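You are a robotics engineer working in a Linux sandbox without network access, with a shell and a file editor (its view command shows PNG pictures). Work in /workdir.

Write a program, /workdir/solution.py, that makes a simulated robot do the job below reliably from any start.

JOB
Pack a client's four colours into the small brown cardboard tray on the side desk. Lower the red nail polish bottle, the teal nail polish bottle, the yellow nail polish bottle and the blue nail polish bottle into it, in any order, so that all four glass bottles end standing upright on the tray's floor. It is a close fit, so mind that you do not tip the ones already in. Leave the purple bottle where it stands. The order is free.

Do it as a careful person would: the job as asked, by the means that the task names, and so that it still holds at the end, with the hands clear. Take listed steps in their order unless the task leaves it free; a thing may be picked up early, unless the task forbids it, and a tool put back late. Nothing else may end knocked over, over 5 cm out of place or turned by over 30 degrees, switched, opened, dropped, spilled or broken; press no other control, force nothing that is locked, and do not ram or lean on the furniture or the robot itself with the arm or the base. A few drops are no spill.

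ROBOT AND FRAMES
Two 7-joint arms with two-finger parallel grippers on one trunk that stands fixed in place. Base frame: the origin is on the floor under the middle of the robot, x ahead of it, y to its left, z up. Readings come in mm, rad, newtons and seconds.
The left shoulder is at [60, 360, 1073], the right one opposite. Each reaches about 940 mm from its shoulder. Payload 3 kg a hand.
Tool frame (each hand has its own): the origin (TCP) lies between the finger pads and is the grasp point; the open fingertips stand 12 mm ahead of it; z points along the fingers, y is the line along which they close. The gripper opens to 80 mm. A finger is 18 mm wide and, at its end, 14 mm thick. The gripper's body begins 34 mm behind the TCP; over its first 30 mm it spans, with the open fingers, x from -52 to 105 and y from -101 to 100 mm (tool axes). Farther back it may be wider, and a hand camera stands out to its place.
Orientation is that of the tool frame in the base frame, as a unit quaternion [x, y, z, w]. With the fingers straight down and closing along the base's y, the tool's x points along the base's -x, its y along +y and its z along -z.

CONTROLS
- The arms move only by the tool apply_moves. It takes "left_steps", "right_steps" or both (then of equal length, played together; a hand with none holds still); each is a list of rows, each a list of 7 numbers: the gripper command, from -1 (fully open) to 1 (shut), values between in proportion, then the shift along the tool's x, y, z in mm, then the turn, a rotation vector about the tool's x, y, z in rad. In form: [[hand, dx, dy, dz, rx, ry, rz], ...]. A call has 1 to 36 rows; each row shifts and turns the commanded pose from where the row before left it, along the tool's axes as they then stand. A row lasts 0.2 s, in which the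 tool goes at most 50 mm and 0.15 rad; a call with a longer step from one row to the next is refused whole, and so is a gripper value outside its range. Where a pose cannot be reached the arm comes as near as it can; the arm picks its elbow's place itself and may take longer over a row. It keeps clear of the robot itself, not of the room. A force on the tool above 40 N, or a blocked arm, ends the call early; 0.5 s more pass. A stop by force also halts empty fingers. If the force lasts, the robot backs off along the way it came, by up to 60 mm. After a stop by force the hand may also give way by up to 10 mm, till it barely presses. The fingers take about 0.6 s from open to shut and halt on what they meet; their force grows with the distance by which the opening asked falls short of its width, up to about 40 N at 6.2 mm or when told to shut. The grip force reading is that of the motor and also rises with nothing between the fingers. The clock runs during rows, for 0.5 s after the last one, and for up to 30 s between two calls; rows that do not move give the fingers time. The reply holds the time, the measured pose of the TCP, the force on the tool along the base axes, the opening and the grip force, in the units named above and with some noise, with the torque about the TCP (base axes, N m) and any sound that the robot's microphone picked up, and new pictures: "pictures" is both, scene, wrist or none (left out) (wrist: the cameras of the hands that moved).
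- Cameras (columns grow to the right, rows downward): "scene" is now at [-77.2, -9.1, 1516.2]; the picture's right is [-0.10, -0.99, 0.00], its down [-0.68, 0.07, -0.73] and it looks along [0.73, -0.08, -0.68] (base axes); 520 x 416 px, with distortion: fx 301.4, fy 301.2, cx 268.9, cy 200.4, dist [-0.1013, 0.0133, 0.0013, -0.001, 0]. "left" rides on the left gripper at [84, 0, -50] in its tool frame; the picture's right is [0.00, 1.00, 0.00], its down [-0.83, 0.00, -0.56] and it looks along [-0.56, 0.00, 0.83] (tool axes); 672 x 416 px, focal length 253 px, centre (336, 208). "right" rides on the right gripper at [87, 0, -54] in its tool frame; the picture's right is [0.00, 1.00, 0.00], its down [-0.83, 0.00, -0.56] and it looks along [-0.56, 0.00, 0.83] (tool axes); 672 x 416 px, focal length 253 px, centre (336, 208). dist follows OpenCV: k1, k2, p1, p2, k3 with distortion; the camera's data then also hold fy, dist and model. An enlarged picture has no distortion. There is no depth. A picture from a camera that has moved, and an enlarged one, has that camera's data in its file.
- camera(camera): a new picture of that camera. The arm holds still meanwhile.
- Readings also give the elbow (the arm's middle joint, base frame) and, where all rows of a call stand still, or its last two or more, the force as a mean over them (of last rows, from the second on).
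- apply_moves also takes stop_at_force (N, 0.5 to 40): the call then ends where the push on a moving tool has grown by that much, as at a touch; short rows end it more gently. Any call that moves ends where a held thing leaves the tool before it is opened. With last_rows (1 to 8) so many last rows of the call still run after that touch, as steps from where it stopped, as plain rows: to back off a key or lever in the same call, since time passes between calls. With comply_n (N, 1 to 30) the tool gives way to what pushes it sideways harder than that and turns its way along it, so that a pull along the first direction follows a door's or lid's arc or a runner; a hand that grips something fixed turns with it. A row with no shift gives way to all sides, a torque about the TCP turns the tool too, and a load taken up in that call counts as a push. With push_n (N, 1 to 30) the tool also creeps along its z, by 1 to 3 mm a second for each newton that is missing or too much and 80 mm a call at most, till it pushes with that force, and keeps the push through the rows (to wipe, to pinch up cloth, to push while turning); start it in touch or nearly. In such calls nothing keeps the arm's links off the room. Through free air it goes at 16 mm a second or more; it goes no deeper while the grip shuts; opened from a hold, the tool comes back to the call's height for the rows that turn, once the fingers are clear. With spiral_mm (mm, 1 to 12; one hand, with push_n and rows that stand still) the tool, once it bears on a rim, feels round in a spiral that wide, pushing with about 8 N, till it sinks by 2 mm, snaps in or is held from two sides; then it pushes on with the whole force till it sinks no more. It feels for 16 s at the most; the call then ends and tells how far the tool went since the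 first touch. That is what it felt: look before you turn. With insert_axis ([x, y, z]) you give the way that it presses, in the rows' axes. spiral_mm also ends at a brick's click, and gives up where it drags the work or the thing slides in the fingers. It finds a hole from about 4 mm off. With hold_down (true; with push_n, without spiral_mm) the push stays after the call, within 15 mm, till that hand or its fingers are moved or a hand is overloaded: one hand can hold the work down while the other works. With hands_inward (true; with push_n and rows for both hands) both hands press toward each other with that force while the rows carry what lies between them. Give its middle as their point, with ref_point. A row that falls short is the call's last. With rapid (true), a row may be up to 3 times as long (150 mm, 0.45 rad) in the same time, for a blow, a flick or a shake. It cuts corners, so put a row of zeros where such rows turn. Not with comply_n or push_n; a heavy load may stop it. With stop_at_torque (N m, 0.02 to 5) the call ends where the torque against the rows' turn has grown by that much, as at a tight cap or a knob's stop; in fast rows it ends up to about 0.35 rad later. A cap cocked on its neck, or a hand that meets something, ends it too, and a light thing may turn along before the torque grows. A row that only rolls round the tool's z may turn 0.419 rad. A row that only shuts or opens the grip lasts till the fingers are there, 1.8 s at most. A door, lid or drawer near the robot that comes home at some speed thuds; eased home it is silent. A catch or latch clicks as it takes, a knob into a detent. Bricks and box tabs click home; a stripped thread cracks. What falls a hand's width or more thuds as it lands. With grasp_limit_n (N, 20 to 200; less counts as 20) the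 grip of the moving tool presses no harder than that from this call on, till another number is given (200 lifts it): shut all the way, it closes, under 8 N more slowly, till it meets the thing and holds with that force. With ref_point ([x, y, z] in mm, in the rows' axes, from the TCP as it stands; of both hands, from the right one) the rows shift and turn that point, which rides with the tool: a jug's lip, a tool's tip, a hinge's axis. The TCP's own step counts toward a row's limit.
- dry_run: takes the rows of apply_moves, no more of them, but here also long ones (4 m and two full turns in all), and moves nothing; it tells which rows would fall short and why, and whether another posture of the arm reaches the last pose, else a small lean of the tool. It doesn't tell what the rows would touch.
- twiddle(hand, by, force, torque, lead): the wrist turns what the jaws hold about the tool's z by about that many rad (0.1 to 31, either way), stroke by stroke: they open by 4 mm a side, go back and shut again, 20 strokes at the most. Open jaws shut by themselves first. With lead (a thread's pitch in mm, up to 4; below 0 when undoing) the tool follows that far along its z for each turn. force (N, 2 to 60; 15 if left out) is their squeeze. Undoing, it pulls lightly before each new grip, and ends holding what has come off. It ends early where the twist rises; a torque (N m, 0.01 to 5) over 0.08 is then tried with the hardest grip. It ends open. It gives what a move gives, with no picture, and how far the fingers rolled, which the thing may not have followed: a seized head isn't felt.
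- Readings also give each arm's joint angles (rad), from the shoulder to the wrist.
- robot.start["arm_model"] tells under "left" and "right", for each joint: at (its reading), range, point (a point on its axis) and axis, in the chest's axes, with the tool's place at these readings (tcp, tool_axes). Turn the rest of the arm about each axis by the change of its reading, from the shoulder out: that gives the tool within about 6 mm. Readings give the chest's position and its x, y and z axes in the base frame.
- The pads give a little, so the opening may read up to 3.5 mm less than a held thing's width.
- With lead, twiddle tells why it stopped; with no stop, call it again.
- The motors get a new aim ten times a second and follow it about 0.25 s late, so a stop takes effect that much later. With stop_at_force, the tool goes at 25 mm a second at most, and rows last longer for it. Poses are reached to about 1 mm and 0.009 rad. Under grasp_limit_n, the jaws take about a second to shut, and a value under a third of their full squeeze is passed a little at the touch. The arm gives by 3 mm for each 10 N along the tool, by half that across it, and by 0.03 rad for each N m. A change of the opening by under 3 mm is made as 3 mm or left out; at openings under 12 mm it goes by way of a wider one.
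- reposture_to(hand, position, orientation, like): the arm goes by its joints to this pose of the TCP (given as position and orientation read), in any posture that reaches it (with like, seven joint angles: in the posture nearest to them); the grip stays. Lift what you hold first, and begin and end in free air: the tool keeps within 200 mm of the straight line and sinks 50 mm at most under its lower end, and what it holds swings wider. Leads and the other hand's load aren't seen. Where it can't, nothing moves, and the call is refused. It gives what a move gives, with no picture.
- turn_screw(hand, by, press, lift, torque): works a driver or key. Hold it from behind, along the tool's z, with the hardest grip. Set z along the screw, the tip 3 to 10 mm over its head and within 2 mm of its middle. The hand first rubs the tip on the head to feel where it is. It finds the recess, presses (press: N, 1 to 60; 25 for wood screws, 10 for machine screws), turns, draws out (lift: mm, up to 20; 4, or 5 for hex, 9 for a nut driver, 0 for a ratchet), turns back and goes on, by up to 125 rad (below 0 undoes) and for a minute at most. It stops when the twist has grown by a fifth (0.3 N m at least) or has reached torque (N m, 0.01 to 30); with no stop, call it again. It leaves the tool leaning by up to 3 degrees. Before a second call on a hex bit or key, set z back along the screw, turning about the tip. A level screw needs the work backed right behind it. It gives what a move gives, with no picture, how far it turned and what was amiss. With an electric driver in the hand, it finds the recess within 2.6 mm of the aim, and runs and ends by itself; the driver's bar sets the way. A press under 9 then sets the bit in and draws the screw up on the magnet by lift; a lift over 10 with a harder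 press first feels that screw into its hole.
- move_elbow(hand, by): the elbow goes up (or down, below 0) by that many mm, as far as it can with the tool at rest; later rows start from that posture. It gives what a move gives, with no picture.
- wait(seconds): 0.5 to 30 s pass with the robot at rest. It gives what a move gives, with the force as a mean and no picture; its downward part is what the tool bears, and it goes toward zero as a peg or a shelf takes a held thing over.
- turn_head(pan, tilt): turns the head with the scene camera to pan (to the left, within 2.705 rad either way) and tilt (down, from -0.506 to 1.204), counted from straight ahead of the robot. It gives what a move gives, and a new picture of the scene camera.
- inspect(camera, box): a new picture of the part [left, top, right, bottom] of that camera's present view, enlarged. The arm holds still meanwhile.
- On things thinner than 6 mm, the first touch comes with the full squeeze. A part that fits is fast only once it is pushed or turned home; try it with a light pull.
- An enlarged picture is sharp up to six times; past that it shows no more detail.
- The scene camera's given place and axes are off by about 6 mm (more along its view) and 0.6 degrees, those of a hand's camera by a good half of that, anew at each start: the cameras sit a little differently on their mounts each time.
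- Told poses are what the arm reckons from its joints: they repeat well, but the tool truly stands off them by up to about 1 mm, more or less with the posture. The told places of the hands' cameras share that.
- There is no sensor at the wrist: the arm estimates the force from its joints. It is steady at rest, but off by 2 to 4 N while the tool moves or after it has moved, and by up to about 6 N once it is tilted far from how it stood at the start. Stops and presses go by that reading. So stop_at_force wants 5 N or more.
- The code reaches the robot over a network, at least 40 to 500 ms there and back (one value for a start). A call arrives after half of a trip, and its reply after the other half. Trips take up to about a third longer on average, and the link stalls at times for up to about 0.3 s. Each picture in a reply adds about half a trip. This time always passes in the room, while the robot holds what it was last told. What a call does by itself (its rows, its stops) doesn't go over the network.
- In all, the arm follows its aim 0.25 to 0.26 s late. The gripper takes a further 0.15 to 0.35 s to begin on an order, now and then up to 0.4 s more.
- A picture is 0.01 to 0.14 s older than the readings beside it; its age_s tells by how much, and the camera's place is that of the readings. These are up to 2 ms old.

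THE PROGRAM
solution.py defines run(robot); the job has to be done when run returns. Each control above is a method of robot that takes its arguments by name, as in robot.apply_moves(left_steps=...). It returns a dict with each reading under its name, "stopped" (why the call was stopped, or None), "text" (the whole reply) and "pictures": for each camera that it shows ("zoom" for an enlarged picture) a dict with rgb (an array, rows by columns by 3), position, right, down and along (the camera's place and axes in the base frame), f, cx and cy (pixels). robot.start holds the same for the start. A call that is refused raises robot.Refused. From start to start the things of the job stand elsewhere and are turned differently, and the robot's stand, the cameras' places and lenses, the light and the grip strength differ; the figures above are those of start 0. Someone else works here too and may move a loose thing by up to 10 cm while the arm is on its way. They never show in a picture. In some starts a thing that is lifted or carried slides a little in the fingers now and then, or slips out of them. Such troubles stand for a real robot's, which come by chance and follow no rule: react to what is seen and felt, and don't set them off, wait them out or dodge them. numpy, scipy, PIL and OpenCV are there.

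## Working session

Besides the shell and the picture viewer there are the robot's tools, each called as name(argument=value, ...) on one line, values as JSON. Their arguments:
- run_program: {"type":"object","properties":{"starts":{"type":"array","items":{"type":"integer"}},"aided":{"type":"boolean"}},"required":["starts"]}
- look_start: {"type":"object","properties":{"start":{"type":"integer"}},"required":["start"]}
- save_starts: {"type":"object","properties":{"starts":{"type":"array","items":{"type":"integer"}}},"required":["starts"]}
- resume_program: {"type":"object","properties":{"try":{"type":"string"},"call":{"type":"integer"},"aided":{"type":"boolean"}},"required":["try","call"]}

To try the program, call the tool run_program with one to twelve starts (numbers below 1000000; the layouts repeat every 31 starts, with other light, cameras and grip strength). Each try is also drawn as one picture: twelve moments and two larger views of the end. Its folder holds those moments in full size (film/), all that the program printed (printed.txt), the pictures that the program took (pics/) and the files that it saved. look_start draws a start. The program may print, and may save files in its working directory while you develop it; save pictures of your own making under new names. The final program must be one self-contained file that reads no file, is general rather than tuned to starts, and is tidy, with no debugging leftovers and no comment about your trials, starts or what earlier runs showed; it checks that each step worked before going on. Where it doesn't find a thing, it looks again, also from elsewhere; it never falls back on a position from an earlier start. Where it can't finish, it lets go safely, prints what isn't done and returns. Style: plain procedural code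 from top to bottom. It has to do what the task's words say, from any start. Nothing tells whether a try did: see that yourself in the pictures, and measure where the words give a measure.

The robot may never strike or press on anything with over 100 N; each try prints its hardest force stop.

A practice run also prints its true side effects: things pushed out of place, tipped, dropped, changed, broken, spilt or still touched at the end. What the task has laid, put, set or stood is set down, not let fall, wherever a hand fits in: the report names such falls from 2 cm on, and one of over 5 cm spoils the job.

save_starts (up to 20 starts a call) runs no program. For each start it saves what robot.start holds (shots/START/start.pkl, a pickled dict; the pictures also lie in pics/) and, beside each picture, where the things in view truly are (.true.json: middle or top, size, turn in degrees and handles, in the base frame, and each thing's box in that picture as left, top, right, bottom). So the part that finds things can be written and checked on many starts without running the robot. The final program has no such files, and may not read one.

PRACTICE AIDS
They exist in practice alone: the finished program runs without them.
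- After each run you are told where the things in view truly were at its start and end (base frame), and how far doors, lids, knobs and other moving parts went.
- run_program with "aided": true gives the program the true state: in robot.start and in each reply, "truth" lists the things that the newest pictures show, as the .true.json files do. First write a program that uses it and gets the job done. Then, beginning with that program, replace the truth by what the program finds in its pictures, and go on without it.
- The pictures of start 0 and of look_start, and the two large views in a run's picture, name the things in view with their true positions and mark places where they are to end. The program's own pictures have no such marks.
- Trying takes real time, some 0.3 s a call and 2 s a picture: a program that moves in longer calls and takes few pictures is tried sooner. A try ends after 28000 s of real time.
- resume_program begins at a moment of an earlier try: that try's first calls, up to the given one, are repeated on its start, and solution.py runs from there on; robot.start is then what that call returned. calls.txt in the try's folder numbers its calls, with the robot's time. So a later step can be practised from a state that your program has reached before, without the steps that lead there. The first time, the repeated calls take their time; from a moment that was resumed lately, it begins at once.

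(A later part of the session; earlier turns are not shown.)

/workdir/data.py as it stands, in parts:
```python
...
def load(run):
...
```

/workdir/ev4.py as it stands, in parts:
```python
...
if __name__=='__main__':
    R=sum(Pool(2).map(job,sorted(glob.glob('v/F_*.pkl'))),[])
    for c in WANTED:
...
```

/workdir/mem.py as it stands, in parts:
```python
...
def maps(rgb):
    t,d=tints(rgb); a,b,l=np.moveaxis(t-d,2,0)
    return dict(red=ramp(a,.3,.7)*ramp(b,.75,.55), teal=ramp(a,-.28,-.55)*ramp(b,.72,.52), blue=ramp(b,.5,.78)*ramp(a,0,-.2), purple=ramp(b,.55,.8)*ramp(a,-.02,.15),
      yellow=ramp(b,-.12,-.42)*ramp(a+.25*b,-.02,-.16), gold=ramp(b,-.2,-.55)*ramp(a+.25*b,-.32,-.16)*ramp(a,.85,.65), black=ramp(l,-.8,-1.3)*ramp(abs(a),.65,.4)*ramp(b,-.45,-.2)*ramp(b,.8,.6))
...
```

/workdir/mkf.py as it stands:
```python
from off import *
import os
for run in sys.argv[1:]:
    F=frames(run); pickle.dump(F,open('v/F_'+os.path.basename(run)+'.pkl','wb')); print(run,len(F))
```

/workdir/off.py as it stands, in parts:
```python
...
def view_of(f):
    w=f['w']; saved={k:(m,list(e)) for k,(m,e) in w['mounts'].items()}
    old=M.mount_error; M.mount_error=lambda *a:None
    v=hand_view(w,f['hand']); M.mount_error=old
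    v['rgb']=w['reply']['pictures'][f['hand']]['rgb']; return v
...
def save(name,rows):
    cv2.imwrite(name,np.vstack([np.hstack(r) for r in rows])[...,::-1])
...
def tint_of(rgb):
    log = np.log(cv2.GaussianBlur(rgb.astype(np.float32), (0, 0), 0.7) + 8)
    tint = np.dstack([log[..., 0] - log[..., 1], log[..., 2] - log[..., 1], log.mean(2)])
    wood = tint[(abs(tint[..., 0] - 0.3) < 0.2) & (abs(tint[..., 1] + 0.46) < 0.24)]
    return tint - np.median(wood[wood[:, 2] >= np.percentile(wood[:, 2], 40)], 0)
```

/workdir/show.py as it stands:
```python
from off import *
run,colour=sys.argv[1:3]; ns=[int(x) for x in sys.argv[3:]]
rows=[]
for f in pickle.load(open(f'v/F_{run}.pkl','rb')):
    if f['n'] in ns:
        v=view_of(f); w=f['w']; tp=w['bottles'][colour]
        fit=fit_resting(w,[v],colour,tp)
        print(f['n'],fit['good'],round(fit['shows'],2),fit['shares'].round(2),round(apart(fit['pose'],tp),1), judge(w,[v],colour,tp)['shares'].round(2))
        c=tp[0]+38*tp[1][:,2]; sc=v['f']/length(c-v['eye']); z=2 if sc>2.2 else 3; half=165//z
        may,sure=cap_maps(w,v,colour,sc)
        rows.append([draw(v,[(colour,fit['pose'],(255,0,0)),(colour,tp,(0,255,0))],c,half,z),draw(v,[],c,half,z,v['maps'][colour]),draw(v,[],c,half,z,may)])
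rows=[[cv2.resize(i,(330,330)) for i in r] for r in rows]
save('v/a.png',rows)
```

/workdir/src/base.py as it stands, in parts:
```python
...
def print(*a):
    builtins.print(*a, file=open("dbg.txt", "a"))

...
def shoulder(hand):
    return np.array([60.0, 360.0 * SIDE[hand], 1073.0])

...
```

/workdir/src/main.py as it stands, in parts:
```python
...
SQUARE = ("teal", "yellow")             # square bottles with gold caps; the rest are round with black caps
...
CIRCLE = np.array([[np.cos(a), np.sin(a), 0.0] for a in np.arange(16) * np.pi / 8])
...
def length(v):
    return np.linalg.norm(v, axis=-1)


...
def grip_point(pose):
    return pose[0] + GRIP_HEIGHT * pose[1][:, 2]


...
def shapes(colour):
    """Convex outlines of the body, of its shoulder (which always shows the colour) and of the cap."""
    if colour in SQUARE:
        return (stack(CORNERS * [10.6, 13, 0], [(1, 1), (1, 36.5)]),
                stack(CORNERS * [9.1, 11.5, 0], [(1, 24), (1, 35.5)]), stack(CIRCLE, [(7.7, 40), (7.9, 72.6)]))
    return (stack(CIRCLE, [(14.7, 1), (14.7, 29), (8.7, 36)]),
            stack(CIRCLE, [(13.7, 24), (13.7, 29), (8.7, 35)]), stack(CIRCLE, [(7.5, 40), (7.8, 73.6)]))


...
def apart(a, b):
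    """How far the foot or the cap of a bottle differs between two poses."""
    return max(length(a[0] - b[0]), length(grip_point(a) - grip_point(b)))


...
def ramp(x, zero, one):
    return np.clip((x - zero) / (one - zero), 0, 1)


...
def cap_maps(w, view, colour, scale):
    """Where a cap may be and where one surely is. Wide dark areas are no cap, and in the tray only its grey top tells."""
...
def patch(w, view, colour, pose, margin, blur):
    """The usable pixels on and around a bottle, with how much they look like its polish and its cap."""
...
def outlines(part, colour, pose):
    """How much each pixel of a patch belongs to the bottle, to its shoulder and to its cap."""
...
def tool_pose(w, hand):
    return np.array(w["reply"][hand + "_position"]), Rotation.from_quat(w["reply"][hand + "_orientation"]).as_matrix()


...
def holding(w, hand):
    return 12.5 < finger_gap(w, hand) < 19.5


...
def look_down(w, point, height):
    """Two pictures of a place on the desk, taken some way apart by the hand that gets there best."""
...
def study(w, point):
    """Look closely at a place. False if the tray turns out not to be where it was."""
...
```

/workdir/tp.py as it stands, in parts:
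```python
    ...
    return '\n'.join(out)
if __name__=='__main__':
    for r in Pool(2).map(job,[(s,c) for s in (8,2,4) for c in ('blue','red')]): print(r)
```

View /workdir/v/a.png

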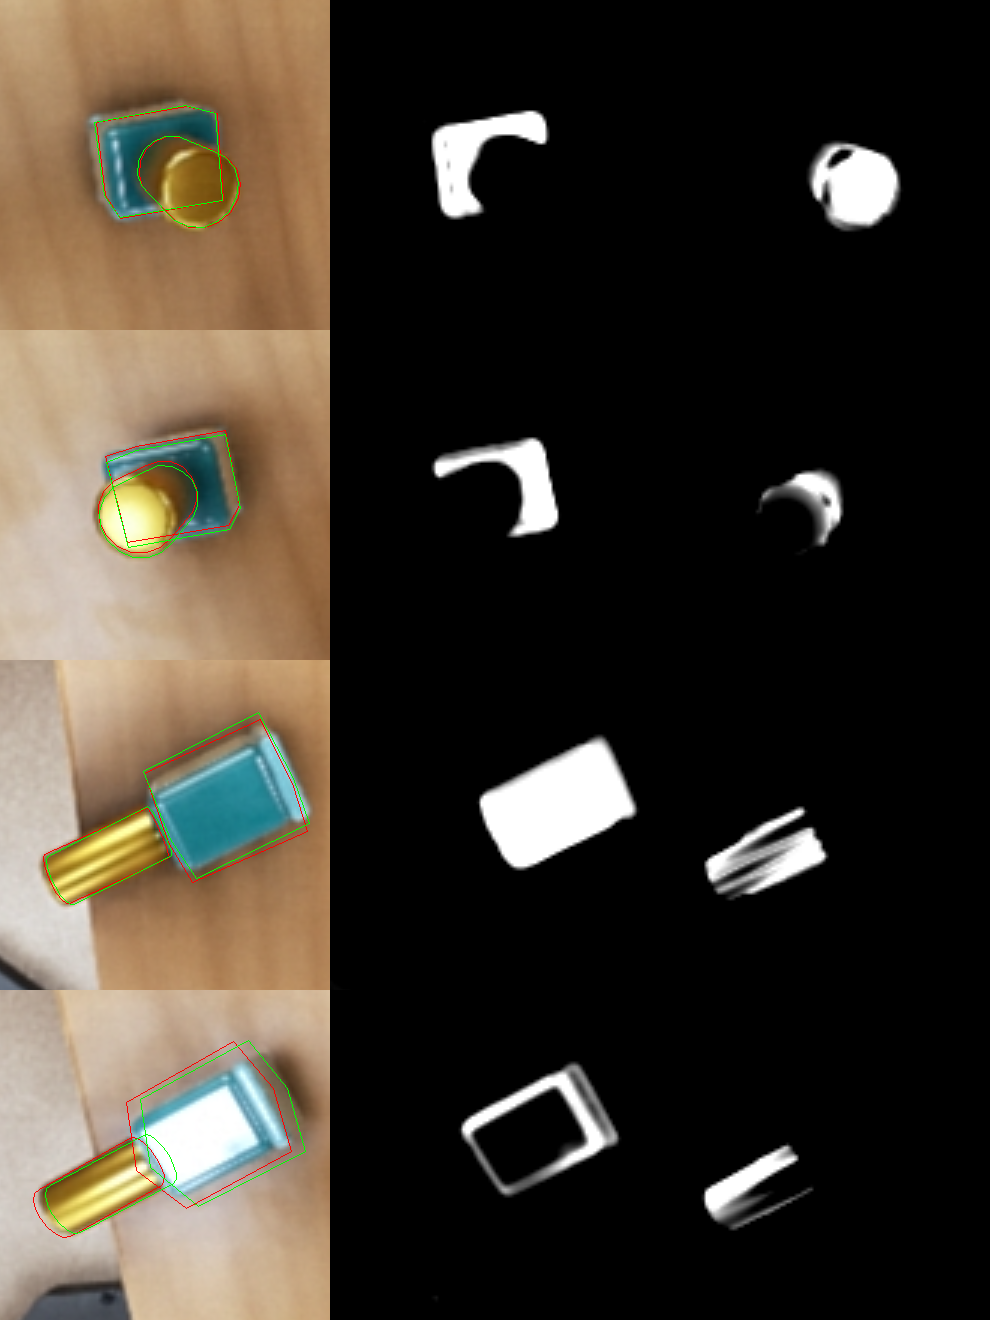

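```bash
cd /workdir; export OMP_NUM_THREADS=1; cat > t.py <<'E'
from off import *
import matplotlib; matplotlib.use('Agg')
E
python t.py 2>&1 | tail -1; cat > t.py <<'E'
from off import *
from multiprocessing import Pool
def job(p):
    out={k:[] for k in ('cap','bg','blackcap','shoulder')}; rng=np.random.default_rng(0)
    for f in pickle.load(open(p,'rb')):
        w=f['w']; v=view_of(f); T=tint_of(v['rgb']); mx=cv2.GaussianBlur(v['rgb'].astype(np.float32),(0,0),.7)
        for c in f['seen']:
            if c=='purple': continue
            b=w['bottles'][c]
            if holding(w,f['hand']) and length(grip_point(b)-tool_pose(w,f['hand'])[0])<30: pass
            part=patch(w,v,c,b,12,1)
            if part['shows']<.75 or not len(part['px']): continue
            whole,sh,cap=outlines(part,c,b); x,y=part['px'].T
            D=np.column_stack([T[y,x],mx[y,x].max(1),mx[y,x].min(1),part['may'],part['polish']])
            for k,m in (('cap' if c in SQUARE else 'blackcap',cap>.95),('bg',whole<.01),('shoulder',sh>.95)):
                d=D[m]; 
                if len(d): out[k].append(d[rng.integers(0,len(d),60)])
    return out
if __name__=='__main__':
    R=Pool(2).map(job,sorted(glob.glob('v/F_*.pkl')))
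    D={k:np.vstack(sum([r[k] for r in R],[])) for k in R[0]}
    pickle.dump(D,open('v/D.pkl','wb'))
    rows=[]
    for k,col in (('cap',5),('blackcap',5),('shoulder',6),('bg',None)):
        d=D[k]; miss=d if col is None else d[d[:,col]<.5]
        print(k,len(d),'missed',len(miss)/len(d),'max>235',(miss[:,3]>235).mean().round(3),'max>245',(miss[:,3]>245).mean().round(3),'light>.3',(miss[:,2]>.3).mean().round(3),'light>.15',(miss[:,2]>.15).mean().round(3))
        row=[]
        for i,j,rx,ry in ((0,1,(-1,1),(-1.5,1)),(2,1,(-2,1),(-1.5,1)),(3,1,(0,256),(-1.5,1))):
            H=np.histogram2d(miss[:,j],miss[:,i],bins=100,range=(ry,rx))[0][::-1]
            im=cv2.resize(cv2.applyColorMap(np.clip(np.log1p(H)/np.log1p(H.max())*255,0,255).astype(np.uint8),cv2.COLORMAP_INFERNO),(300,300),interpolation=0)[...,::-1].copy()
            x0=int((0-rx[0])/(rx[1]-rx[0])*300); y0=int(300-(0-ry[0])/(ry[1]-ry[0])*300)
            cv2.line(im,(x0,0),(x0,300),(0,255,0)); cv2.line(im,(0,y0),(300,y0),(0,255,0)); row.append(im)
        rows.append(row)
    save('v/a.png',rows)
E
python t.py
```

```text
ModuleNotFoundError: No module named 'matplotlib'
cap 40980 missed 0.08701805758906783 max>235 0.286 max>245 0.186 light>.3 0.103 light>.15 0.275
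blackcap 40920 missed 0.06796187683284458 max>235 0.001 max>245 0.001 light>.3 0.0 light>.15 0.0
shoulder 82140 missed 0.15234964694424155 max>235 0.114 max>245 0.061 light>.3 0.085 light>.15 0.22
bg 82140 missed 1.0 max>235 0.043 max>245 0.023 light>.3 0.02 light>.15 0.081
```

View /workdir/v/a.png

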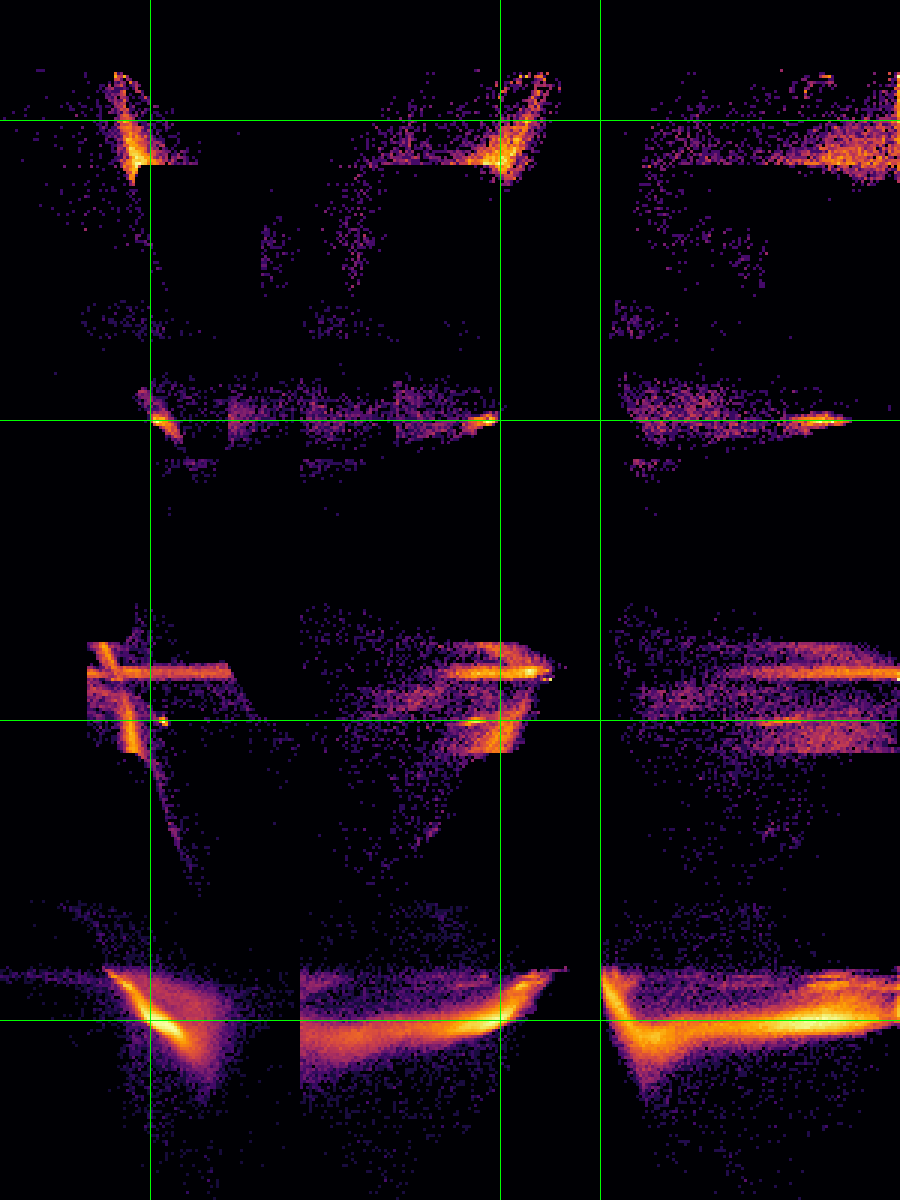

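```bash
cd /workdir; export OMP_NUM_THREADS=1; cat ev3.py ev5.py; (time python ev3.py) 2>&1 | tail -40
```

```text
from off import *
import collections
from multiprocessing import Pool
def job(p):
    out=[]; rng=np.random.default_rng(0)
    for f in pickle.load(open(p,'rb')):
        w=f['w']; v=view_of(f); tp=tool_pose(w,f['hand'])[0]
        for c in COLOURS:
            b=w['bottles'][c]
            if c not in f['seen'] or length(grip_point(b)-tp)<30: continue
            if judge(w,[v],c,b)['shows']<0.75: continue
            fit=fit_resting(w,[v],c,(b[0]+[*rng.normal(0,2,2),0],b[1]))
            out.append(dict(run=f['run'],n=f['n'],c=c,up=upright(b),tray=in_tray(w,b[0]),err=apart(fit['pose'],b),shares=fit['shares'],shows=fit['shows'],good=fit['good'],dist=length((b[0]-v['eye'])[:2])))
    return out
if __name__=='__main__':
    R=sum(Pool(2).map(job,sorted(glob.glob('v/F_*.pkl'))),[]); pickle.dump(R,open('v/ev3.pkl','wb'))
    S=collections.defaultdict(list)
    for r in R: S[r['c'],r['tray'],r['up']].append([r['err'],*r['shares'],r['good']])
    for k in sorted(S):
        a=np.array(S[k]); print(k,len(a),'err',np.round(np.percentile(a[:,0],[50,90,100]),1),*[np.round(np.percentile(a[:,i],[0,5,50]),2) for i in (1,2,3)],'bad',int((1-a[:,4]).sum()))
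    for r in R:
        if not r['good'] or r['err']>5: print(r['run'],r['n'],r['c'],r['tray'],r['up'],round(r['err'],1),np.round(r['shares'],2),round(r['shows'],2),round(r['dist']))
from off import *
from multiprocessing import Pool
def job(p):
    out=[]; F=pickle.load(open(p,'rb'))
    for f,g in zip(F,F[1:]):
        w=g['w']; h=g['hand']
        if f['hand']!=h or holding(w,h) or holding(f['w'],h): continue
        if max(apart(f['w']['bottles'][c],w['bottles'][c]) for c in COLOURS)>3: continue
        V=[view_of(f),view_of(g)]
        if length(V[0]['eye']-V[1]['eye'])<40: continue
        for c in COLOURS:
            b=w['bottles'][c]
            sh=[judge(w,[v],c,b)['shows'] for v in V]
            if max(sh)<.75 or min(sh)<.45: continue
            fit=search_bottle(w,V,c)
            out.append((f['run'],f['n'],c,in_tray(w,b[0]),bool(upright(b)),fit and bool(upright(fit['pose'])),fit and round(apart(fit['pose'],b),1)))
    return out
if __name__=='__main__':
    R=sum(Pool(2).map(job,sorted(glob.glob('v/F_%s.pkl'%(sys.argv[1:] or ['*'])[0]))),[]); print(len(R), np.percentile([r[-1] for r in R if r[-1] is not None],[50,90,100]))
    for r in R:
        if r[4]!=r[5] or r[6]>4 or not r[4]: print(r)
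runs/010_start8 197 blue False False 4.6 [0.88 0.04 0.9 ] 1 161
runs/010_start8 198 blue False False 5.5 [0.89 0.05 0.91] 1 119
runs/011_start1 21 yellow False True 9.8 [0.91 0.83 0.98] 1 179
runs/011_start1 25 yellow False True 9.2 [0.92 0.86 0.97] 1 179
runs/011_start1 30 yellow False True 7.4 [0.8  0.86 0.97] 0.98 244
runs/012_start1 22 yellow False True 10.0 [0.9  0.83 0.98] 1 179
runs/012_start1 26 yellow False True 10.5 [0.9  0.85 0.99] 1 179
runs/012_start1 31 yellow False True 7.4 [0.76 0.86 0.97] 1.0 244
runs/012_start10 22 yellow False True 10.3 [0.91 0.81 0.98] 1 182
runs/012_start10 26 yellow False True 10.5 [0.91 0.85 0.98] 1 182
runs/012_start10 32 yellow False True 8.0 [0.84 0.83 0.99] 0.99 249
runs/012_start11 10 yellow False True 8.7 [0.78 0.83 0.99] 1 281
runs/012_start11 21 yellow False True 8.0 [0.78 0.85 0.95] 1 166
runs/012_start11 23 yellow False True 8.0 [0.87 0.9  0.98] 1 165
runs/012_start11 25 yellow False True 9.6 [0.82 0.86 0.95] 1 164
runs/012_start11 56 teal True True 1.0 [0.67 0.85 0.66] 1 6
runs/012_start12 10 teal False True 5.7 [0.96 0.69 0.96] 1 183
runs/012_start12 21 yellow False True 10.6 [0.91 0.79 0.99] 1 179
runs/012_start12 25 yellow False True 10.8 [0.9  0.84 0.99] 1 179
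runs/012_start12 31 yellow False True 8.4 [0.91 0.79 0.97] 0.7 247
runs/012_start13 35 yellow False True 11.9 [0.86 0.81 0.98] 1 277
runs/012_start13 39 yellow False True 9.7 [0.8  0.87 0.99] 1 278
runs/012_start9 18 teal False True 1.1 [0.88 0.26 0.95] 1 42
runs/012_start9 31 teal False False 4.9 [0.98 0.52 1.  ] 0.89 65
runs/012_start9 34 teal False False 1.2 [0.84 0.49 0.98] 1 33
runs/012_start9 35 teal False False 4.0 [0.74 0.45 1.  ] 1 65
runs/012_start9 41 teal False False 4.1 [0.92 0.53 0.97] 1 150
runs/012_start9 42 teal False False 9.1 [0.97 0.54 0.96] 1 212
runs/012_start9 43 teal False False 2.1 [0.82 0.58 0.95] 1 42
runs/012_start9 44 teal False False 4.1 [0.18 0.4  1.  ] 1 49
runs/012_start9 50 teal False False 4.8 [0.92 0.53 0.97] 1 155
runs/012_start9 51 teal False False 9.0 [0.97 0.53 0.96] 1 212
runs/012_start9 53 teal False False 3.7 [0.19 0.39 1.  ] 1 50
runs/012_start9 59 teal False False 4.5 [0.92 0.53 0.97] 1 151
runs/012_start9 60 teal False False 8.8 [0.97 0.53 0.96] 1 212
runs/012_start9 62 teal False False 3.9 [0.19 0.4  0.99] 1 48

real	0m58.223s
user	1m44.838s
sys	0m0.643s
```

```bash
cd /workdir; export OMP_NUM_THREADS=1; cp v/ev3.pkl v/ev3_old.pkl; cat > ed.py <<'E'
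class Ed:
    def __init__(s,f='src/main.py'): s.f=f; s.s=open(f).read()
    def __call__(s,a,b,n=1):
        assert s.s.count(a)==n,(a,s.s.count(a))
        s.s=s.s.replace(a,b)
    def save(s): open(s.f,'w').write(s.s)
E
python - <<'E'
from ed import Ed
rep=Ed()
rep('''                black=ramp(light''','''                pale=ramp(r + b, -0.12, -0.3) * ramp(r, -0.45, -0.3),
                glare=ramp(light, 0.1, 0.3),
                black=ramp(light''')
rep('''        return maps["gold"], maps["gold"]''','''        return np.maximum(maps["gold"], maps["pale"]), maps["gold"]''')
rep('''    """The usable pixels on and around a bottle, with how much they look like its polish and its cap."""''',
'''    """The usable pixels on and around a bottle, with how much they speak for and against its polish and its cap."""''')
rep('''    polish, may, sure = [(cv2.GaussianBlur(m, (0, 0), 0.7 * soft) if blur > 1 else m)[rows, cols]
                         for m in (view["maps"][colour], *cap_maps(w, view, colour, scale))]
''','''    polish, glare, may, sure = [(cv2.GaussianBlur(m, (0, 0), 0.7 * soft) if blur > 1 else m)[rows, cols]
                                for m in (view["maps"][colour], view["maps"]["glare"], *cap_maps(w, view, colour, scale))]
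''')
rep('''polish=polish, may=may, sure=sure * (1 - polish),
                soft=soft,''','''polish=polish, may=may, sure=sure * (1 - polish),
                no_polish=(1 - polish) * (1 - 0.85 * glare), no_cap=(1 - may) * (1 - 0.85 * glare),
                soft=soft,''')
rep('''    return np.append(shoulder * (polish - 1) + (1 - whole) * polish, cap * (part["may"] - 1) + (1 - cap) * part["sure"])''',
'''    return np.append((1 - whole) * polish - shoulder * part["no_polish"], (1 - cap) * part["sure"] - cap * part["no_cap"])''')
rep('''        sums += [[shoulder @ polish, shoulder.sum()], [cap @ part["may"], cap.sum()], [whole @ polish, polish.sum()]]''',
'''        sums += [[shoulder @ polish, shoulder @ part["no_polish"]], [cap @ part["may"], cap @ part["no_cap"]], [whole @ polish, (1 - whole) @ polish]]''')
rep('''sums[:, 0] / (sums[:, 1] + 1e-6)''','''sums[:, 0] / (sums.sum(1) + 1e-6)''')
rep('''apart(fit["pose"], known) > 8:''','''apart(fit["pose"], known) > 13:''')
rep.save()
E
cat > ev3b.py <<'E'
import pickle,numpy as np,collections
for name in ('v/ev3_old.pkl','v/ev3.pkl'):
    R=pickle.load(open(name,'rb')); R=[r for r in R if not r['run'].endswith(('010_start8','010_start1'))]
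    S=collections.defaultdict(list)
    for r in R: S[r['c'],r['tray'],bool(r['up'])].append([r['err'],*r['shares'],r['good'],r['dist']])
    for k in sorted(S):
        a=np.array(S[k]); n=a[a[:,5]<110]; print(k,len(a),'err',np.round(np.percentile(a[:,0],[50,90,100]),1),'near',np.round(np.percentile(n[:,0],[50,90,100]),1) if len(n) else '',*[np.round(np.percentile(a[:,i],[0,5]),2) for i in (1,2,3)],'bad',int((1-a[:,4]).sum()))
    print()
for r in R:
    if not r['good']: print(r['run'],r['n'],r['c'],r['tray'],r['up'],round(r['err'],1),np.round(r['shares'],2),round(r['shows'],2),round(r['dist']))
E
python ev3.py >/dev/null; python ev3b.py
```

```text
('blue', False, False) 2 err [1.2 1.3 1.3] near  [0.85 0.85] [0.92 0.93] [0.99 0.99] bad 0
('blue', False, True) 148 err [1.  1.9 3.6] near [1.1 1.5 1.7] [0.72 0.78] [0.88 0.91] [0.94 0.95] bad 0
('blue', True, True) 40 err [0.8 1.4 2.3] near [0.8 1.2 2.1] [0.61 0.7 ] [0.84 0.85] [0.87 0.89] bad 0
('purple', False, True) 107 err [1.1 2.5 4.3] near  [0.75 0.76] [0.91 0.93] [0.98 0.99] bad 0
('red', False, False) 2 err [1.3 1.5 1.6] near [1.3 1.5 1.6] [0.91 0.91] [0.91 0.91] [0.99 0.99] bad 0
('red', False, True) 72 err [0.7 1.4 2.1] near [0.6 1.2 2. ] [0.65 0.69] [0.77 0.78] [0.96 0.96] bad 0
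('red', True, True) 115 err [1.3 3.3 4.4] near [1.3 3.4 4.4] [0.58 0.63] [0.78 0.82] [0.73 0.83] bad 0
('teal', False, False) 15 err [4.1 8.9 9.1] near [3.7 4.2 4.9] [0.18 0.18] [0.39 0.4 ] [0.95 0.95] bad 13
('teal', False, True) 87 err [1.  2.2 5.7] near [0.6 1.1 1.7] [0.66 0.73] [0.26 0.68] [0.92 0.94] bad 1
('teal', True, True) 109 err [1.1 2.1 7.1] near [1.  2.2 3.5] [0.56 0.66] [0.73 0.78] [0.56 0.64] bad 9
('yellow', False, False) 9 err [2.4 3.  3.5] near [2.4 3.  3.5] [0.94 0.94] [0.84 0.84] [0.83 0.84] bad 0
('yellow', False, True) 93 err [ 2.2  9.5 11.9] near [1.3 2.1 2.7] [0.52 0.68] [0.59 0.79] [0.8  0.93] bad 1
('yellow', True, True) 90 err [1.  1.9 3.5] near [1.  1.6 1.8] [0.42 0.53] [0.82 0.85] [0.7  0.87] bad 2

('blue', False, False) 2 err [1.2 1.3 1.3] near  [0.85 0.85] [0.92 0.93] [0.99 0.99] bad 0
('blue', False, True) 148 err [1.  1.9 3.6] near [1.1 1.5 1.7] [0.75 0.81] [0.88 0.91] [0.94 0.95] bad 0
('blue', True, True) 40 err [0.8 1.5 2.3] near [0.8 1.2 2.1] [0.62 0.71] [0.84 0.85] [0.87 0.89] bad 0
('purple', False, True) 107 err [1.1 2.5 4.2] near  [0.75 0.76] [0.91 0.93] [0.98 0.99] bad 0
('red', False, False) 2 err [1.3 1.5 1.6] near [1.3 1.5 1.6] [0.91 0.91] [0.91 0.91] [0.99 0.99] bad 0
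('red', False, True) 72 err [0.7 1.3 2.2] near [0.6 1.3 2. ] [0.7  0.74] [0.77 0.78] [0.96 0.96] bad 0
('red', True, True) 115 err [1.1 3.  4. ] near [1.1 3.  4. ] [0.63 0.66] [0.77 0.82] [0.72 0.83] bad 0
('teal', False, False) 15 err [3.3 9.2 9.5] near [1.7 3.5 4.4] [0.38 0.39] [0.77 0.77] [0.95 0.95] bad 3
('teal', False, True) 87 err [0.9 1.7 2.2] near [0.7 1.1 1.5] [0.66 0.74] [0.67 0.84] [0.92 0.94] bad 0
('teal', True, True) 109 err [1.1 1.9 3.9] near [1.  1.9 3.3] [0.59 0.68] [0.87 0.9 ] [0.52 0.64] bad 9
('yellow', False, False) 9 err [2.4 3.  3.5] near [2.4 3.  3.5] [0.95 0.95] [0.97 0.97] [0.84 0.84] bad 0
('yellow', False, True) 93 err [ 1.8  9.9 16.9] near [1.2 2.1 3.1] [0.52 0.68] [0.68 0.88] [0.81 0.94] bad 0
('yellow', True, True) 90 err [1.  1.7 2.4] near [0.9 1.5 2. ] [0.45 0.53] [0.95 0.96] [0.7  0.87] bad 2

runs/006_start2 25 yellow True True 0.6 [0.78 0.98 0.72] 1 20
runs/006_start2 26 yellow True True 1.0 [0.77 0.98 0.7 ] 1 18
runs/006_start27 17 teal True True 0.8 [0.6  0.92 0.56] 1 26
runs/006_start5 21 teal True True 0.3 [0.7  0.98 0.56] 1 14
runs/006_start5 22 teal True True 0.5 [0.69 0.96 0.52] 1 15
runs/006_start6 25 teal True True 1.4 [0.8  0.91 0.67] 1 64
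runs/006_start6 26 teal True True 1.7 [0.81 0.91 0.64] 1 65
runs/006_start7 21 teal True True 0.5 [0.76 0.88 0.65] 1 63
runs/009_start4 45 teal True True 0.9 [0.75 0.9  0.61] 1 71
runs/009_start4 57 teal True True 1.1 [0.82 0.93 0.63] 1 60
runs/012_start11 56 teal True True 1.1 [0.67 0.92 0.66] 1 6
runs/012_start9 44 teal False False 2.1 [0.38 0.79 0.98] 1 49
runs/012_start9 53 teal False False 1.7 [0.4  0.79 0.98] 1 50
runs/012_start9 62 teal False False 1.8 [0.4  0.81 0.98] 1 48
```

```bash
cd /workdir; export OMP_NUM_THREADS=1; python show.py 006_start5 teal 21; cp v/a.png v/a1.png; python show.py 012_start11 teal 56;  cp v/a.png v/a2.png; python show.py 009_start4 teal 45; cp v/a.png v/a3.png; python show.py 012_start13 yellow 35; python -c "
import cv2,numpy as np
cv2.imwrite('v/a.png',np.vstack([cv2.imread('v/a%s.png'%k) for k in ('1','2','3','')]))"
```

```text
21 False 1 [0.7  0.98 0.56] 0.3 [0.72 0.97 0.54]
56 False 1 [0.67 0.92 0.66] 1.1 [0.61 0.92 0.63]
45 False 1 [0.75 0.9  0.61] 0.9 [0.73 0.91 0.61]
35 True 1 [0.91 0.91 0.97] 12.5 [0.57 0.91 0.97]
```

View /workdir/v/a.png

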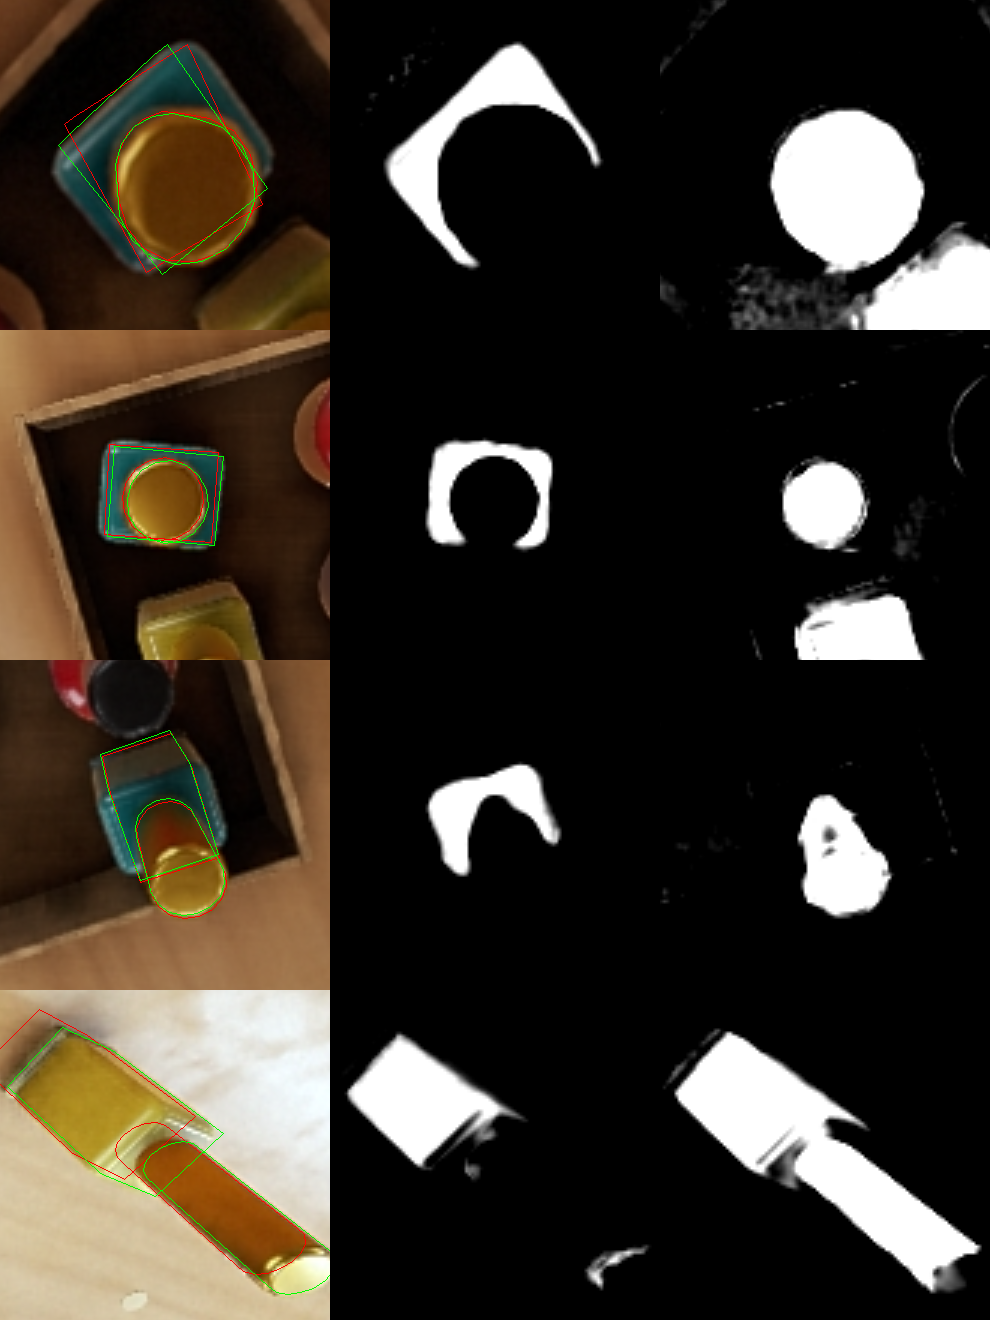

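```bash
cd /workdir; export OMP_NUM_THREADS=1; R=$(ls v/F_*.pkl | sed 's/v\/F_\(.*\).pkl/runs\/\1/' | grep -v 012_); echo $R | xargs -n 8 -P 2 python mkf.py >/dev/null; python - <<'E'
from ed import Ed
rep=Ed()
rep('CORNERS * [10.6, 13, 0]','CORNERS * [11.6, 13.8, 0]')
rep('shares[0] > 0.42','shares[0] > 0.35')
rep.save()
E
cp v/ev3.pkl v/ev3_old.pkl;  python ev3.py >/dev/null; python ev3b.py | grep "teal\|yellow"; python ev5.py '01*' | grep -v 010_start
```

```text
('teal', False, False) 15 err [3.3 9.2 9.5] near [1.7 3.5 4.4] [0.38 0.39] [0.77 0.77] [0.95 0.95] bad 3
('teal', False, True) 87 err [0.9 1.7 2.2] near [0.7 1.1 1.5] [0.66 0.74] [0.67 0.84] [0.92 0.94] bad 0
('teal', True, True) 109 err [1.1 1.9 3.9] near [1.  1.9 3.3] [0.59 0.68] [0.87 0.9 ] [0.52 0.64] bad 9
('yellow', False, False) 9 err [2.4 3.  3.5] near [2.4 3.  3.5] [0.95 0.95] [0.97 0.97] [0.84 0.84] bad 0
('yellow', False, True) 93 err [ 1.8  9.9 16.9] near [1.2 2.1 3.1] [0.52 0.68] [0.68 0.88] [0.81 0.94] bad 0
('yellow', True, True) 90 err [1.  1.7 2.4] near [0.9 1.5 2. ] [0.45 0.53] [0.95 0.96] [0.7  0.87] bad 2
('teal', False, False) 15 err [2.9 8.9 9.1] near [1.6 3.2 4.2] [0.37 0.39] [0.79 0.79] [0.95 0.95] bad 0
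('teal', False, True) 87 err [1.  1.8 2.4] near [0.7 1.  1.4] [0.71 0.8 ] [0.67 0.83] [0.98 0.99] bad 0
('teal', True, True) 109 err [1.  1.8 3.7] near [0.9 1.9 3.2] [0.64 0.71] [0.87 0.9 ] [0.85 0.92] bad 0
('yellow', False, False) 9 err [1.5 3.  3.6] near [1.5 3.  3.6] [0.95 0.95] [0.97 0.97] [0.95 0.95] bad 0
('yellow', False, True) 93 err [ 1.8 10.1 16.9] near [1.2 2.  3.9] [0.58 0.68] [0.66 0.88] [0.96 0.97] bad 0
('yellow', True, True) 90 err [0.9 1.8 3.4] near [0.9 1.5 1.9] [0.47 0.59] [0.95 0.96] [0.9  0.95] bad 0
426 [ 1.    3.22 10.1 ]
('runs/011_start1', 30, 'yellow', False, True, True, np.float64(4.6))
('runs/011_start1', 38, 'yellow', False, False, False, np.float64(2.3))
('runs/011_start1', 41, 'yellow', False, False, False, np.float64(1.9))
('runs/011_start1', 45, 'yellow', False, False, False, np.float64(1.7))
('runs/011_start1', 47, 'yellow', False, False, False, np.float64(2.8))
('runs/011_start1', 49, 'yellow', False, False, False, np.float64(2.4))
('runs/011_start1', 50, 'yellow', False, False, False, np.float64(1.6))
('runs/011_start1', 52, 'yellow', False, False, False, np.float64(1.7))
('runs/011_start1', 54, 'yellow', False, False, False, np.float64(1.8))
('runs/011_start1', 56, 'yellow', False, False, False, np.float64(2.0))
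('runs/011_start1', 57, 'yellow', False, False, False, np.float64(1.3))
('runs/011_start1', 59, 'yellow', False, False, False, np.float64(1.6))
('runs/012_start10', 20, 'yellow', False, True, True, np.float64(6.0))
('runs/012_start10', 22, 'yellow', False, True, True, np.float64(10.1))
('runs/012_start11', 21, 'yellow', False, True, True, np.float64(7.3))
('runs/012_start9', 31, 'teal', False, False, False, np.float64(4.6))
('runs/012_start9', 34, 'teal', False, False, False, np.float64(2.5))
('runs/012_start9', 35, 'teal', False, False, False, np.float64(4.3))
('runs/012_start9', 41, 'teal', False, False, False, np.float64(6.5))
('runs/012_start9', 42, 'teal', False, False, False, np.float64(3.4))
('runs/012_start9', 43, 'teal', False, False, False, np.float64(2.0))
('runs/012_start9', 44, 'teal', False, False, False, np.float64(4.3))
('runs/012_start9', 50, 'teal', False, False, False, np.float64(6.7))
('runs/012_start9', 51, 'teal', False, False, False, np.float64(3.5))
('runs/012_start9', 52, 'teal', False, False, False, np.float64(1.9))
('runs/012_start9', 53, 'teal', False, False, False, np.float64(3.9))
('runs/012_start9', 59, 'teal', False, False, False, np.float64(6.6))
('runs/012_start9', 60, 'teal', False, False, False, np.float64(3.4))
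('runs/012_start9', 61, 'teal', False, False, False, np.float64(1.9))
```

```bash
cd /workdir; python - <<'E'
from ed import Ed
rep=Ed()
rep('''def study(w, point):
    """Look closely at a place. False if the tray turns out not to be where it was."""
    views = look_down(w, point, 150)
''','''def study(w, point, misses=0):
    """Look closely at a place, from elsewhere after each miss. False if the tray turns out not to be where it was."""
    views = look_down(w, point + 45 * CIRCLE[7 * misses % 16] * (misses > 0), 150 + 20 * (misses % 3))
''')
rep('''    surveys, checked = 0, False
    for _ in range(60):''','''    surveys, misses, checked = 0, 0, False
    for _ in range(90):''')
rep('''            w["lost"] = not study(w, w["bottles"][doubtful[0]][0]) or doubtful[0] in w["doubtful"]
''','''            w["lost"] = not study(w, w["bottles"][doubtful[0]][0], misses)
            misses = misses + 1 if doubtful[0] in w["doubtful"] else 0
            w["lost"] = w["lost"] or misses % 3 == 2
''')
rep.save()
E
grep -v "^tray True\|height\|dry every\|^observe" runs/012_start1/dbg.txt | cut -c1-135 | sed -n '40,200p' | sed 's/ el \[[^]]*\] F \[[^]]*\]//'
```

```text
  #23 t=60.9 right rows 2 p [695.9, -59.4, 872.5] gap 33.8  
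  #24 t=63.5 right rows 10 p [697.0, -59.4, 828.3] gap 33.8  PIC
  #25 t=65.3 right rows 1 p [696.9, -59.2, 828.4] gap 15.9  
  #26 t=66.7 right rows 4 p [696.7, -59.6, 874.5] gap 15.9  PIC
in hand teal [696.2 -59.7 835. ] tilt 0 head 43 | err [ 0.2  0.3 -0. ] tilt 0 yaw -44.0 grip at 58.5
  #27 t=69.0 right rows 7 p [799.4, -131.6, 875.4] gap 15.9  PIC
in hand teal [ 798.8 -131.5  836.3] tilt 0 head 40 | err [ 0.8 -0.5  0.3] tilt 1 yaw -47.0 grip at 58.1
  #28 t=71.9 right rows 10 p [799.6, -132.6, 834.8] gap 15.9  
  #29 t=74.0 right rows 6 p [799.8, -132.3, 831.1] gap 15.9 stopped in row 6 (right hand): the f
touch -0.0
  #30 t=75.4 right rows 3 p [799.8, -132.3, 831.1] gap 26.0  
  #31 t=77.0 right rows 5 p [799.3, -133.1, 901.3] gap 26.0  PIC
PLAN ('blue', 'right', 1, '[ 806.9 -197.8  792. ] tilt 0 head -45', [(-3, 7), (-3, 7)]) 0.1s
  #33 t=79.7 right rows 6 p [703.2, -278.5, 900.7] gap 34.0  PIC
      yellow [ 633.3 -165.2  789. ] tilt 0 head 141 | err [ 1.3 -0.2  0. ] tilt 0 yaw -45.0
      blue [ 703.8 -278.4  789. ] tilt 0 head 0 | err [ 0.8 -0.4  0. ] tilt 0 yaw -45.0
  #34 t=81.2 right rows 2 p [704.4, -278.4, 873.4] gap 34.0  
  #35 t=84.0 right rows 11 p [703.8, -278.3, 827.8] gap 34.0  PIC
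  #36 t=85.8 right rows 1 p [703.7, -277.9, 827.8] gap 16.1  
  #37 t=87.0 right rows 4 p [703.4, -277.5, 874.6] gap 0.0 stopped in row 4 (right hand): the he
  #38 t=88.3 right rows 3 p [703.7, -277.8, 900.9] gap 0.0  
  #39 wait
  #40 t=91.7 right rows 3 p [649.5, -251.4, 920.8] gap 69.8  PIC
  #41 t=93.5 right rows 3 p [661.3, -321.6, 919.8] gap 69.8  PIC
      yellow [ 632.5 -164.4  789. ] tilt 0 head 46 | err [0.5 0.6 0. ] tilt 0 yaw -45.0
      blue [ 703.1 -274.9  789. ] tilt 0 head 0 | err [1.1 0.1 0. ] tilt 0 yaw -30.0
PLAN ('yellow', 'right', 3, '[ 770.1 -161.   792. ] tilt 0 head -45', [(3, 7), (1, 7)]) 0.1s
  #43 t=99.2 right rows 6 p [632.5, -163.8, 900.2] gap 33.8  PIC
      yellow [ 633.3 -164.9  789. ] tilt 0 head 46 | err [1.3 0.1 0. ] tilt 0 yaw -45.0
  #44 t=100.8 right rows 2 p [632.8, -165.3, 872.9] gap 33.8  
  #45 t=103.4 right rows 10 p [634.5, -165.0, 827.7] gap 33.8  PIC
  #46 t=105.2 right rows 1 p [633.2, -164.8, 827.8] gap 16.2  
  #47 t=106.5 right rows 4 p [633.3, -164.6, 875.4] gap 0.0 stopped in row 4 (right hand): the he
  #48 t=107.8 right rows 3 p [633.4, -164.4, 900.9] gap 0.0  
  #49 wait
  #50 t=111.1 right rows 3 p [575.0, -148.0, 919.8] gap 70.2  PIC
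  #51 t=112.8 right rows 3 p [599.5, -214.2, 920.3] gap 70.2  PIC
      yellow [ 629.8 -161.8  789. ] tilt 0 head 36 | err [0.8 0.2 0. ] tilt 0 yaw -54.0
      blue [ 702.8 -274.7  789. ] tilt 0 head 0 | err [0.8 0.3 0. ] tilt 0 yaw -30.0
PLAN ('yellow', 'right', 3, '[ 770.1 -161.   792. ] tilt 0 head -45', [(3, 7), (-9, 7)]) 0.1s
  #53 t=117.9 right rows 3 p [629.8, -161.5, 900.9] gap 34.2  PIC
      yellow [ 630.3 -161.9  789. ] tilt 0 head 38 | err [1.3 0.1 0. ] tilt 0 yaw -54.0
  #54 t=119.5 right rows 2 p [630.5, -162.4, 873.6] gap 34.2  
  #55 t=122.3 right rows 11 p [630.4, -162.1, 827.4] gap 34.2  PIC
  #56 t=124.2 right rows 1 p [630.6, -162.1, 828.8] gap 15.9  
  #57 t=125.5 right rows 4 p [630.6, -161.5, 875.4] gap 0.0 stopped in row 4 (right hand): the h
  #58 t=126.8 right rows 3 p [630.7, -161.6, 902.0] gap 0.0  
  #59 wait
  #60 t=130.2 right rows 3 p [572.1, -144.8, 919.3] gap 70.4  PIC
  #61 t=131.8 right rows 3 p [597.5, -212.0, 920.6] gap 70.4  PIC
      yellow [ 623.6 -167.1  789. ] tilt 0 head 33 | err [ 1.6 -0.1  0. ] tilt 0 yaw -58.0
      blue [ 702.9 -274.7  789. ] tilt 0 head 0 | err [0.9 0.3 0. ] tilt 0 yaw -30.0
PLAN ('yellow', 'right', 3, '[ 770.1 -161.   792. ] tilt 0 head -45', [(6, 7), (-9, 7)]) 0.1s
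  #63 t=136.9 right rows 3 p [623.3, -166.7, 900.4] gap 34.4  PIC
      yellow [ 623.4 -167.   789. ] tilt 0 head 36 | err [ 1.4 -0.   0. ] tilt 0 yaw -58.0
  #64 t=138.6 right rows 2 p [623.6, -167.3, 873.5] gap 34.4  
  #65 t=141.4 right rows 11 p [623.6, -167.7, 828.1] gap 34.4  PIC
  #66 t=143.2 right rows 1 p [623.2, -166.4, 828.1] gap 15.9  
  #67 t=144.7 right rows 4 p [622.9, -166.9, 874.4] gap 15.9  PIC
in hand yellow [ 623.3 -166.8  834.8] tilt 0 head 30 | err [ 1.3  0.2 -0.2] tilt 0 yaw -58.0 grip at 58.6
  #68 t=148.5 right rows 14 p [769.3, -161.9, 876.9] gap 15.9  PIC
in hand yellow [ 769.9 -161.4  836.6] tilt 1 head 41 | err [ 0.9  0.6 -1.4] tilt 1 yaw -47.0 grip at 59.3
  #69 t=151.4 right rows 10 p [768.6, -161.0, 835.6] gap 15.9  
  #70 t=153.0 right rows 5 p [768.8, -160.0, 831.0] gap 15.9  
  #71 t=153.8 right rows 1 p [768.9, -159.9, 831.1] gap 15.9  
touch -1.2
  #72 t=155.4 right rows 3 p [768.6, -160.1, 830.2] gap 25.9  
  #73 t=157.1 right rows 5 p [768.0, -160.2, 900.8] gap 25.9  PIC
PLAN ('blue', 'right', 1, '[ 805.7 -196.9  792. ] tilt 0 head -46', [(-2, 7), (8, 7)]) 0.1s
  #75 t=159.5 right rows 5 p [702.6, -274.3, 902.0] gap 33.9  PIC
      blue [ 703.1 -274.9  789. ] tilt 0 head 0 | err [1.1 0.1 0. ] tilt 0 yaw -30.0
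  #76 t=161.2 right rows 2 p [703.6, -275.4, 872.9] gap 33.9  
  #77 t=163.8 right rows 10 p [702.2, -274.1, 828.2] gap 33.9  PIC
  #78 t=165.6 right rows 1 p [703.1, -275.3, 828.2] gap 15.9  
  #79 t=167.1 right rows 4 p [703.1, -275.1, 875.0] gap 15.9  PIC
in hand blue [ 703.5 -275.   835.7] tilt 0 head -0 | err [ 0.5 -0.  -0.3] tilt 0 yaw -30.0 grip at 58.3
  #80 t=169.6 right rows 7 p [805.8, -197.1, 874.4] gap 15.9  PIC
in hand blue [ 806.3 -197.3  835.3] tilt 1 head -6 | err [ 1.3 -0.3  0.3] tilt 0 yaw -36.0 grip at 58.1
  #81 t=172.4 right rows 9 p [805.9, -197.7, 835.1] gap 15.9  
  #82 t=174.2 right rows 6 p [806.1, -197.2, 831.0] gap 15.9  
  #83 t=175.2 right rows 2 p [805.1, -197.8, 831.3] gap 15.9  
touch 0.2
  #84 t=176.8 right rows 3 p [805.3, -197.8, 830.3] gap 25.9  
  #85 t=178.4 right rows 5 p [805.3, -197.0, 901.9] gap 25.9  PIC
PLAN None 0.0s
  #86 t=180.7 right rows 4 p [748.6, -139.3, 919.8] gap 69.6  PIC
  #87 t=182.5 right rows 3 p [760.6, -208.1, 920.4] gap 69.6  PIC
      red [ 838.4 -168.1  792. ] tilt 0 head 0 | err [ 1.4 -0.1  0. ] tilt 0 yaw -60.0
      teal [ 799.5 -132.   792. ] tilt 0 head 44 | err [0.5 0.  0. ] tilt 0 yaw -47.0
      yellow [ 768.7 -160.   792. ] tilt 0 head 49 | err [0.7 0.  0. ] tilt 0 yaw -47.0
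      blue [ 805.5 -198.2  792. ] tilt 0 head 0 | err [ 0.5 -0.2  0. ] tilt 0 yaw -35.0
      purple [ 866.1 -327.8  789. ] tilt 0 head 0 | err [0.1 0.2 0. ] tilt 0 yaw -45.0
PLAN None 0.0s
  #88 t=193.0 right rows 12 p [399.9, -359.9, 1012.5] gap 59.6  
```

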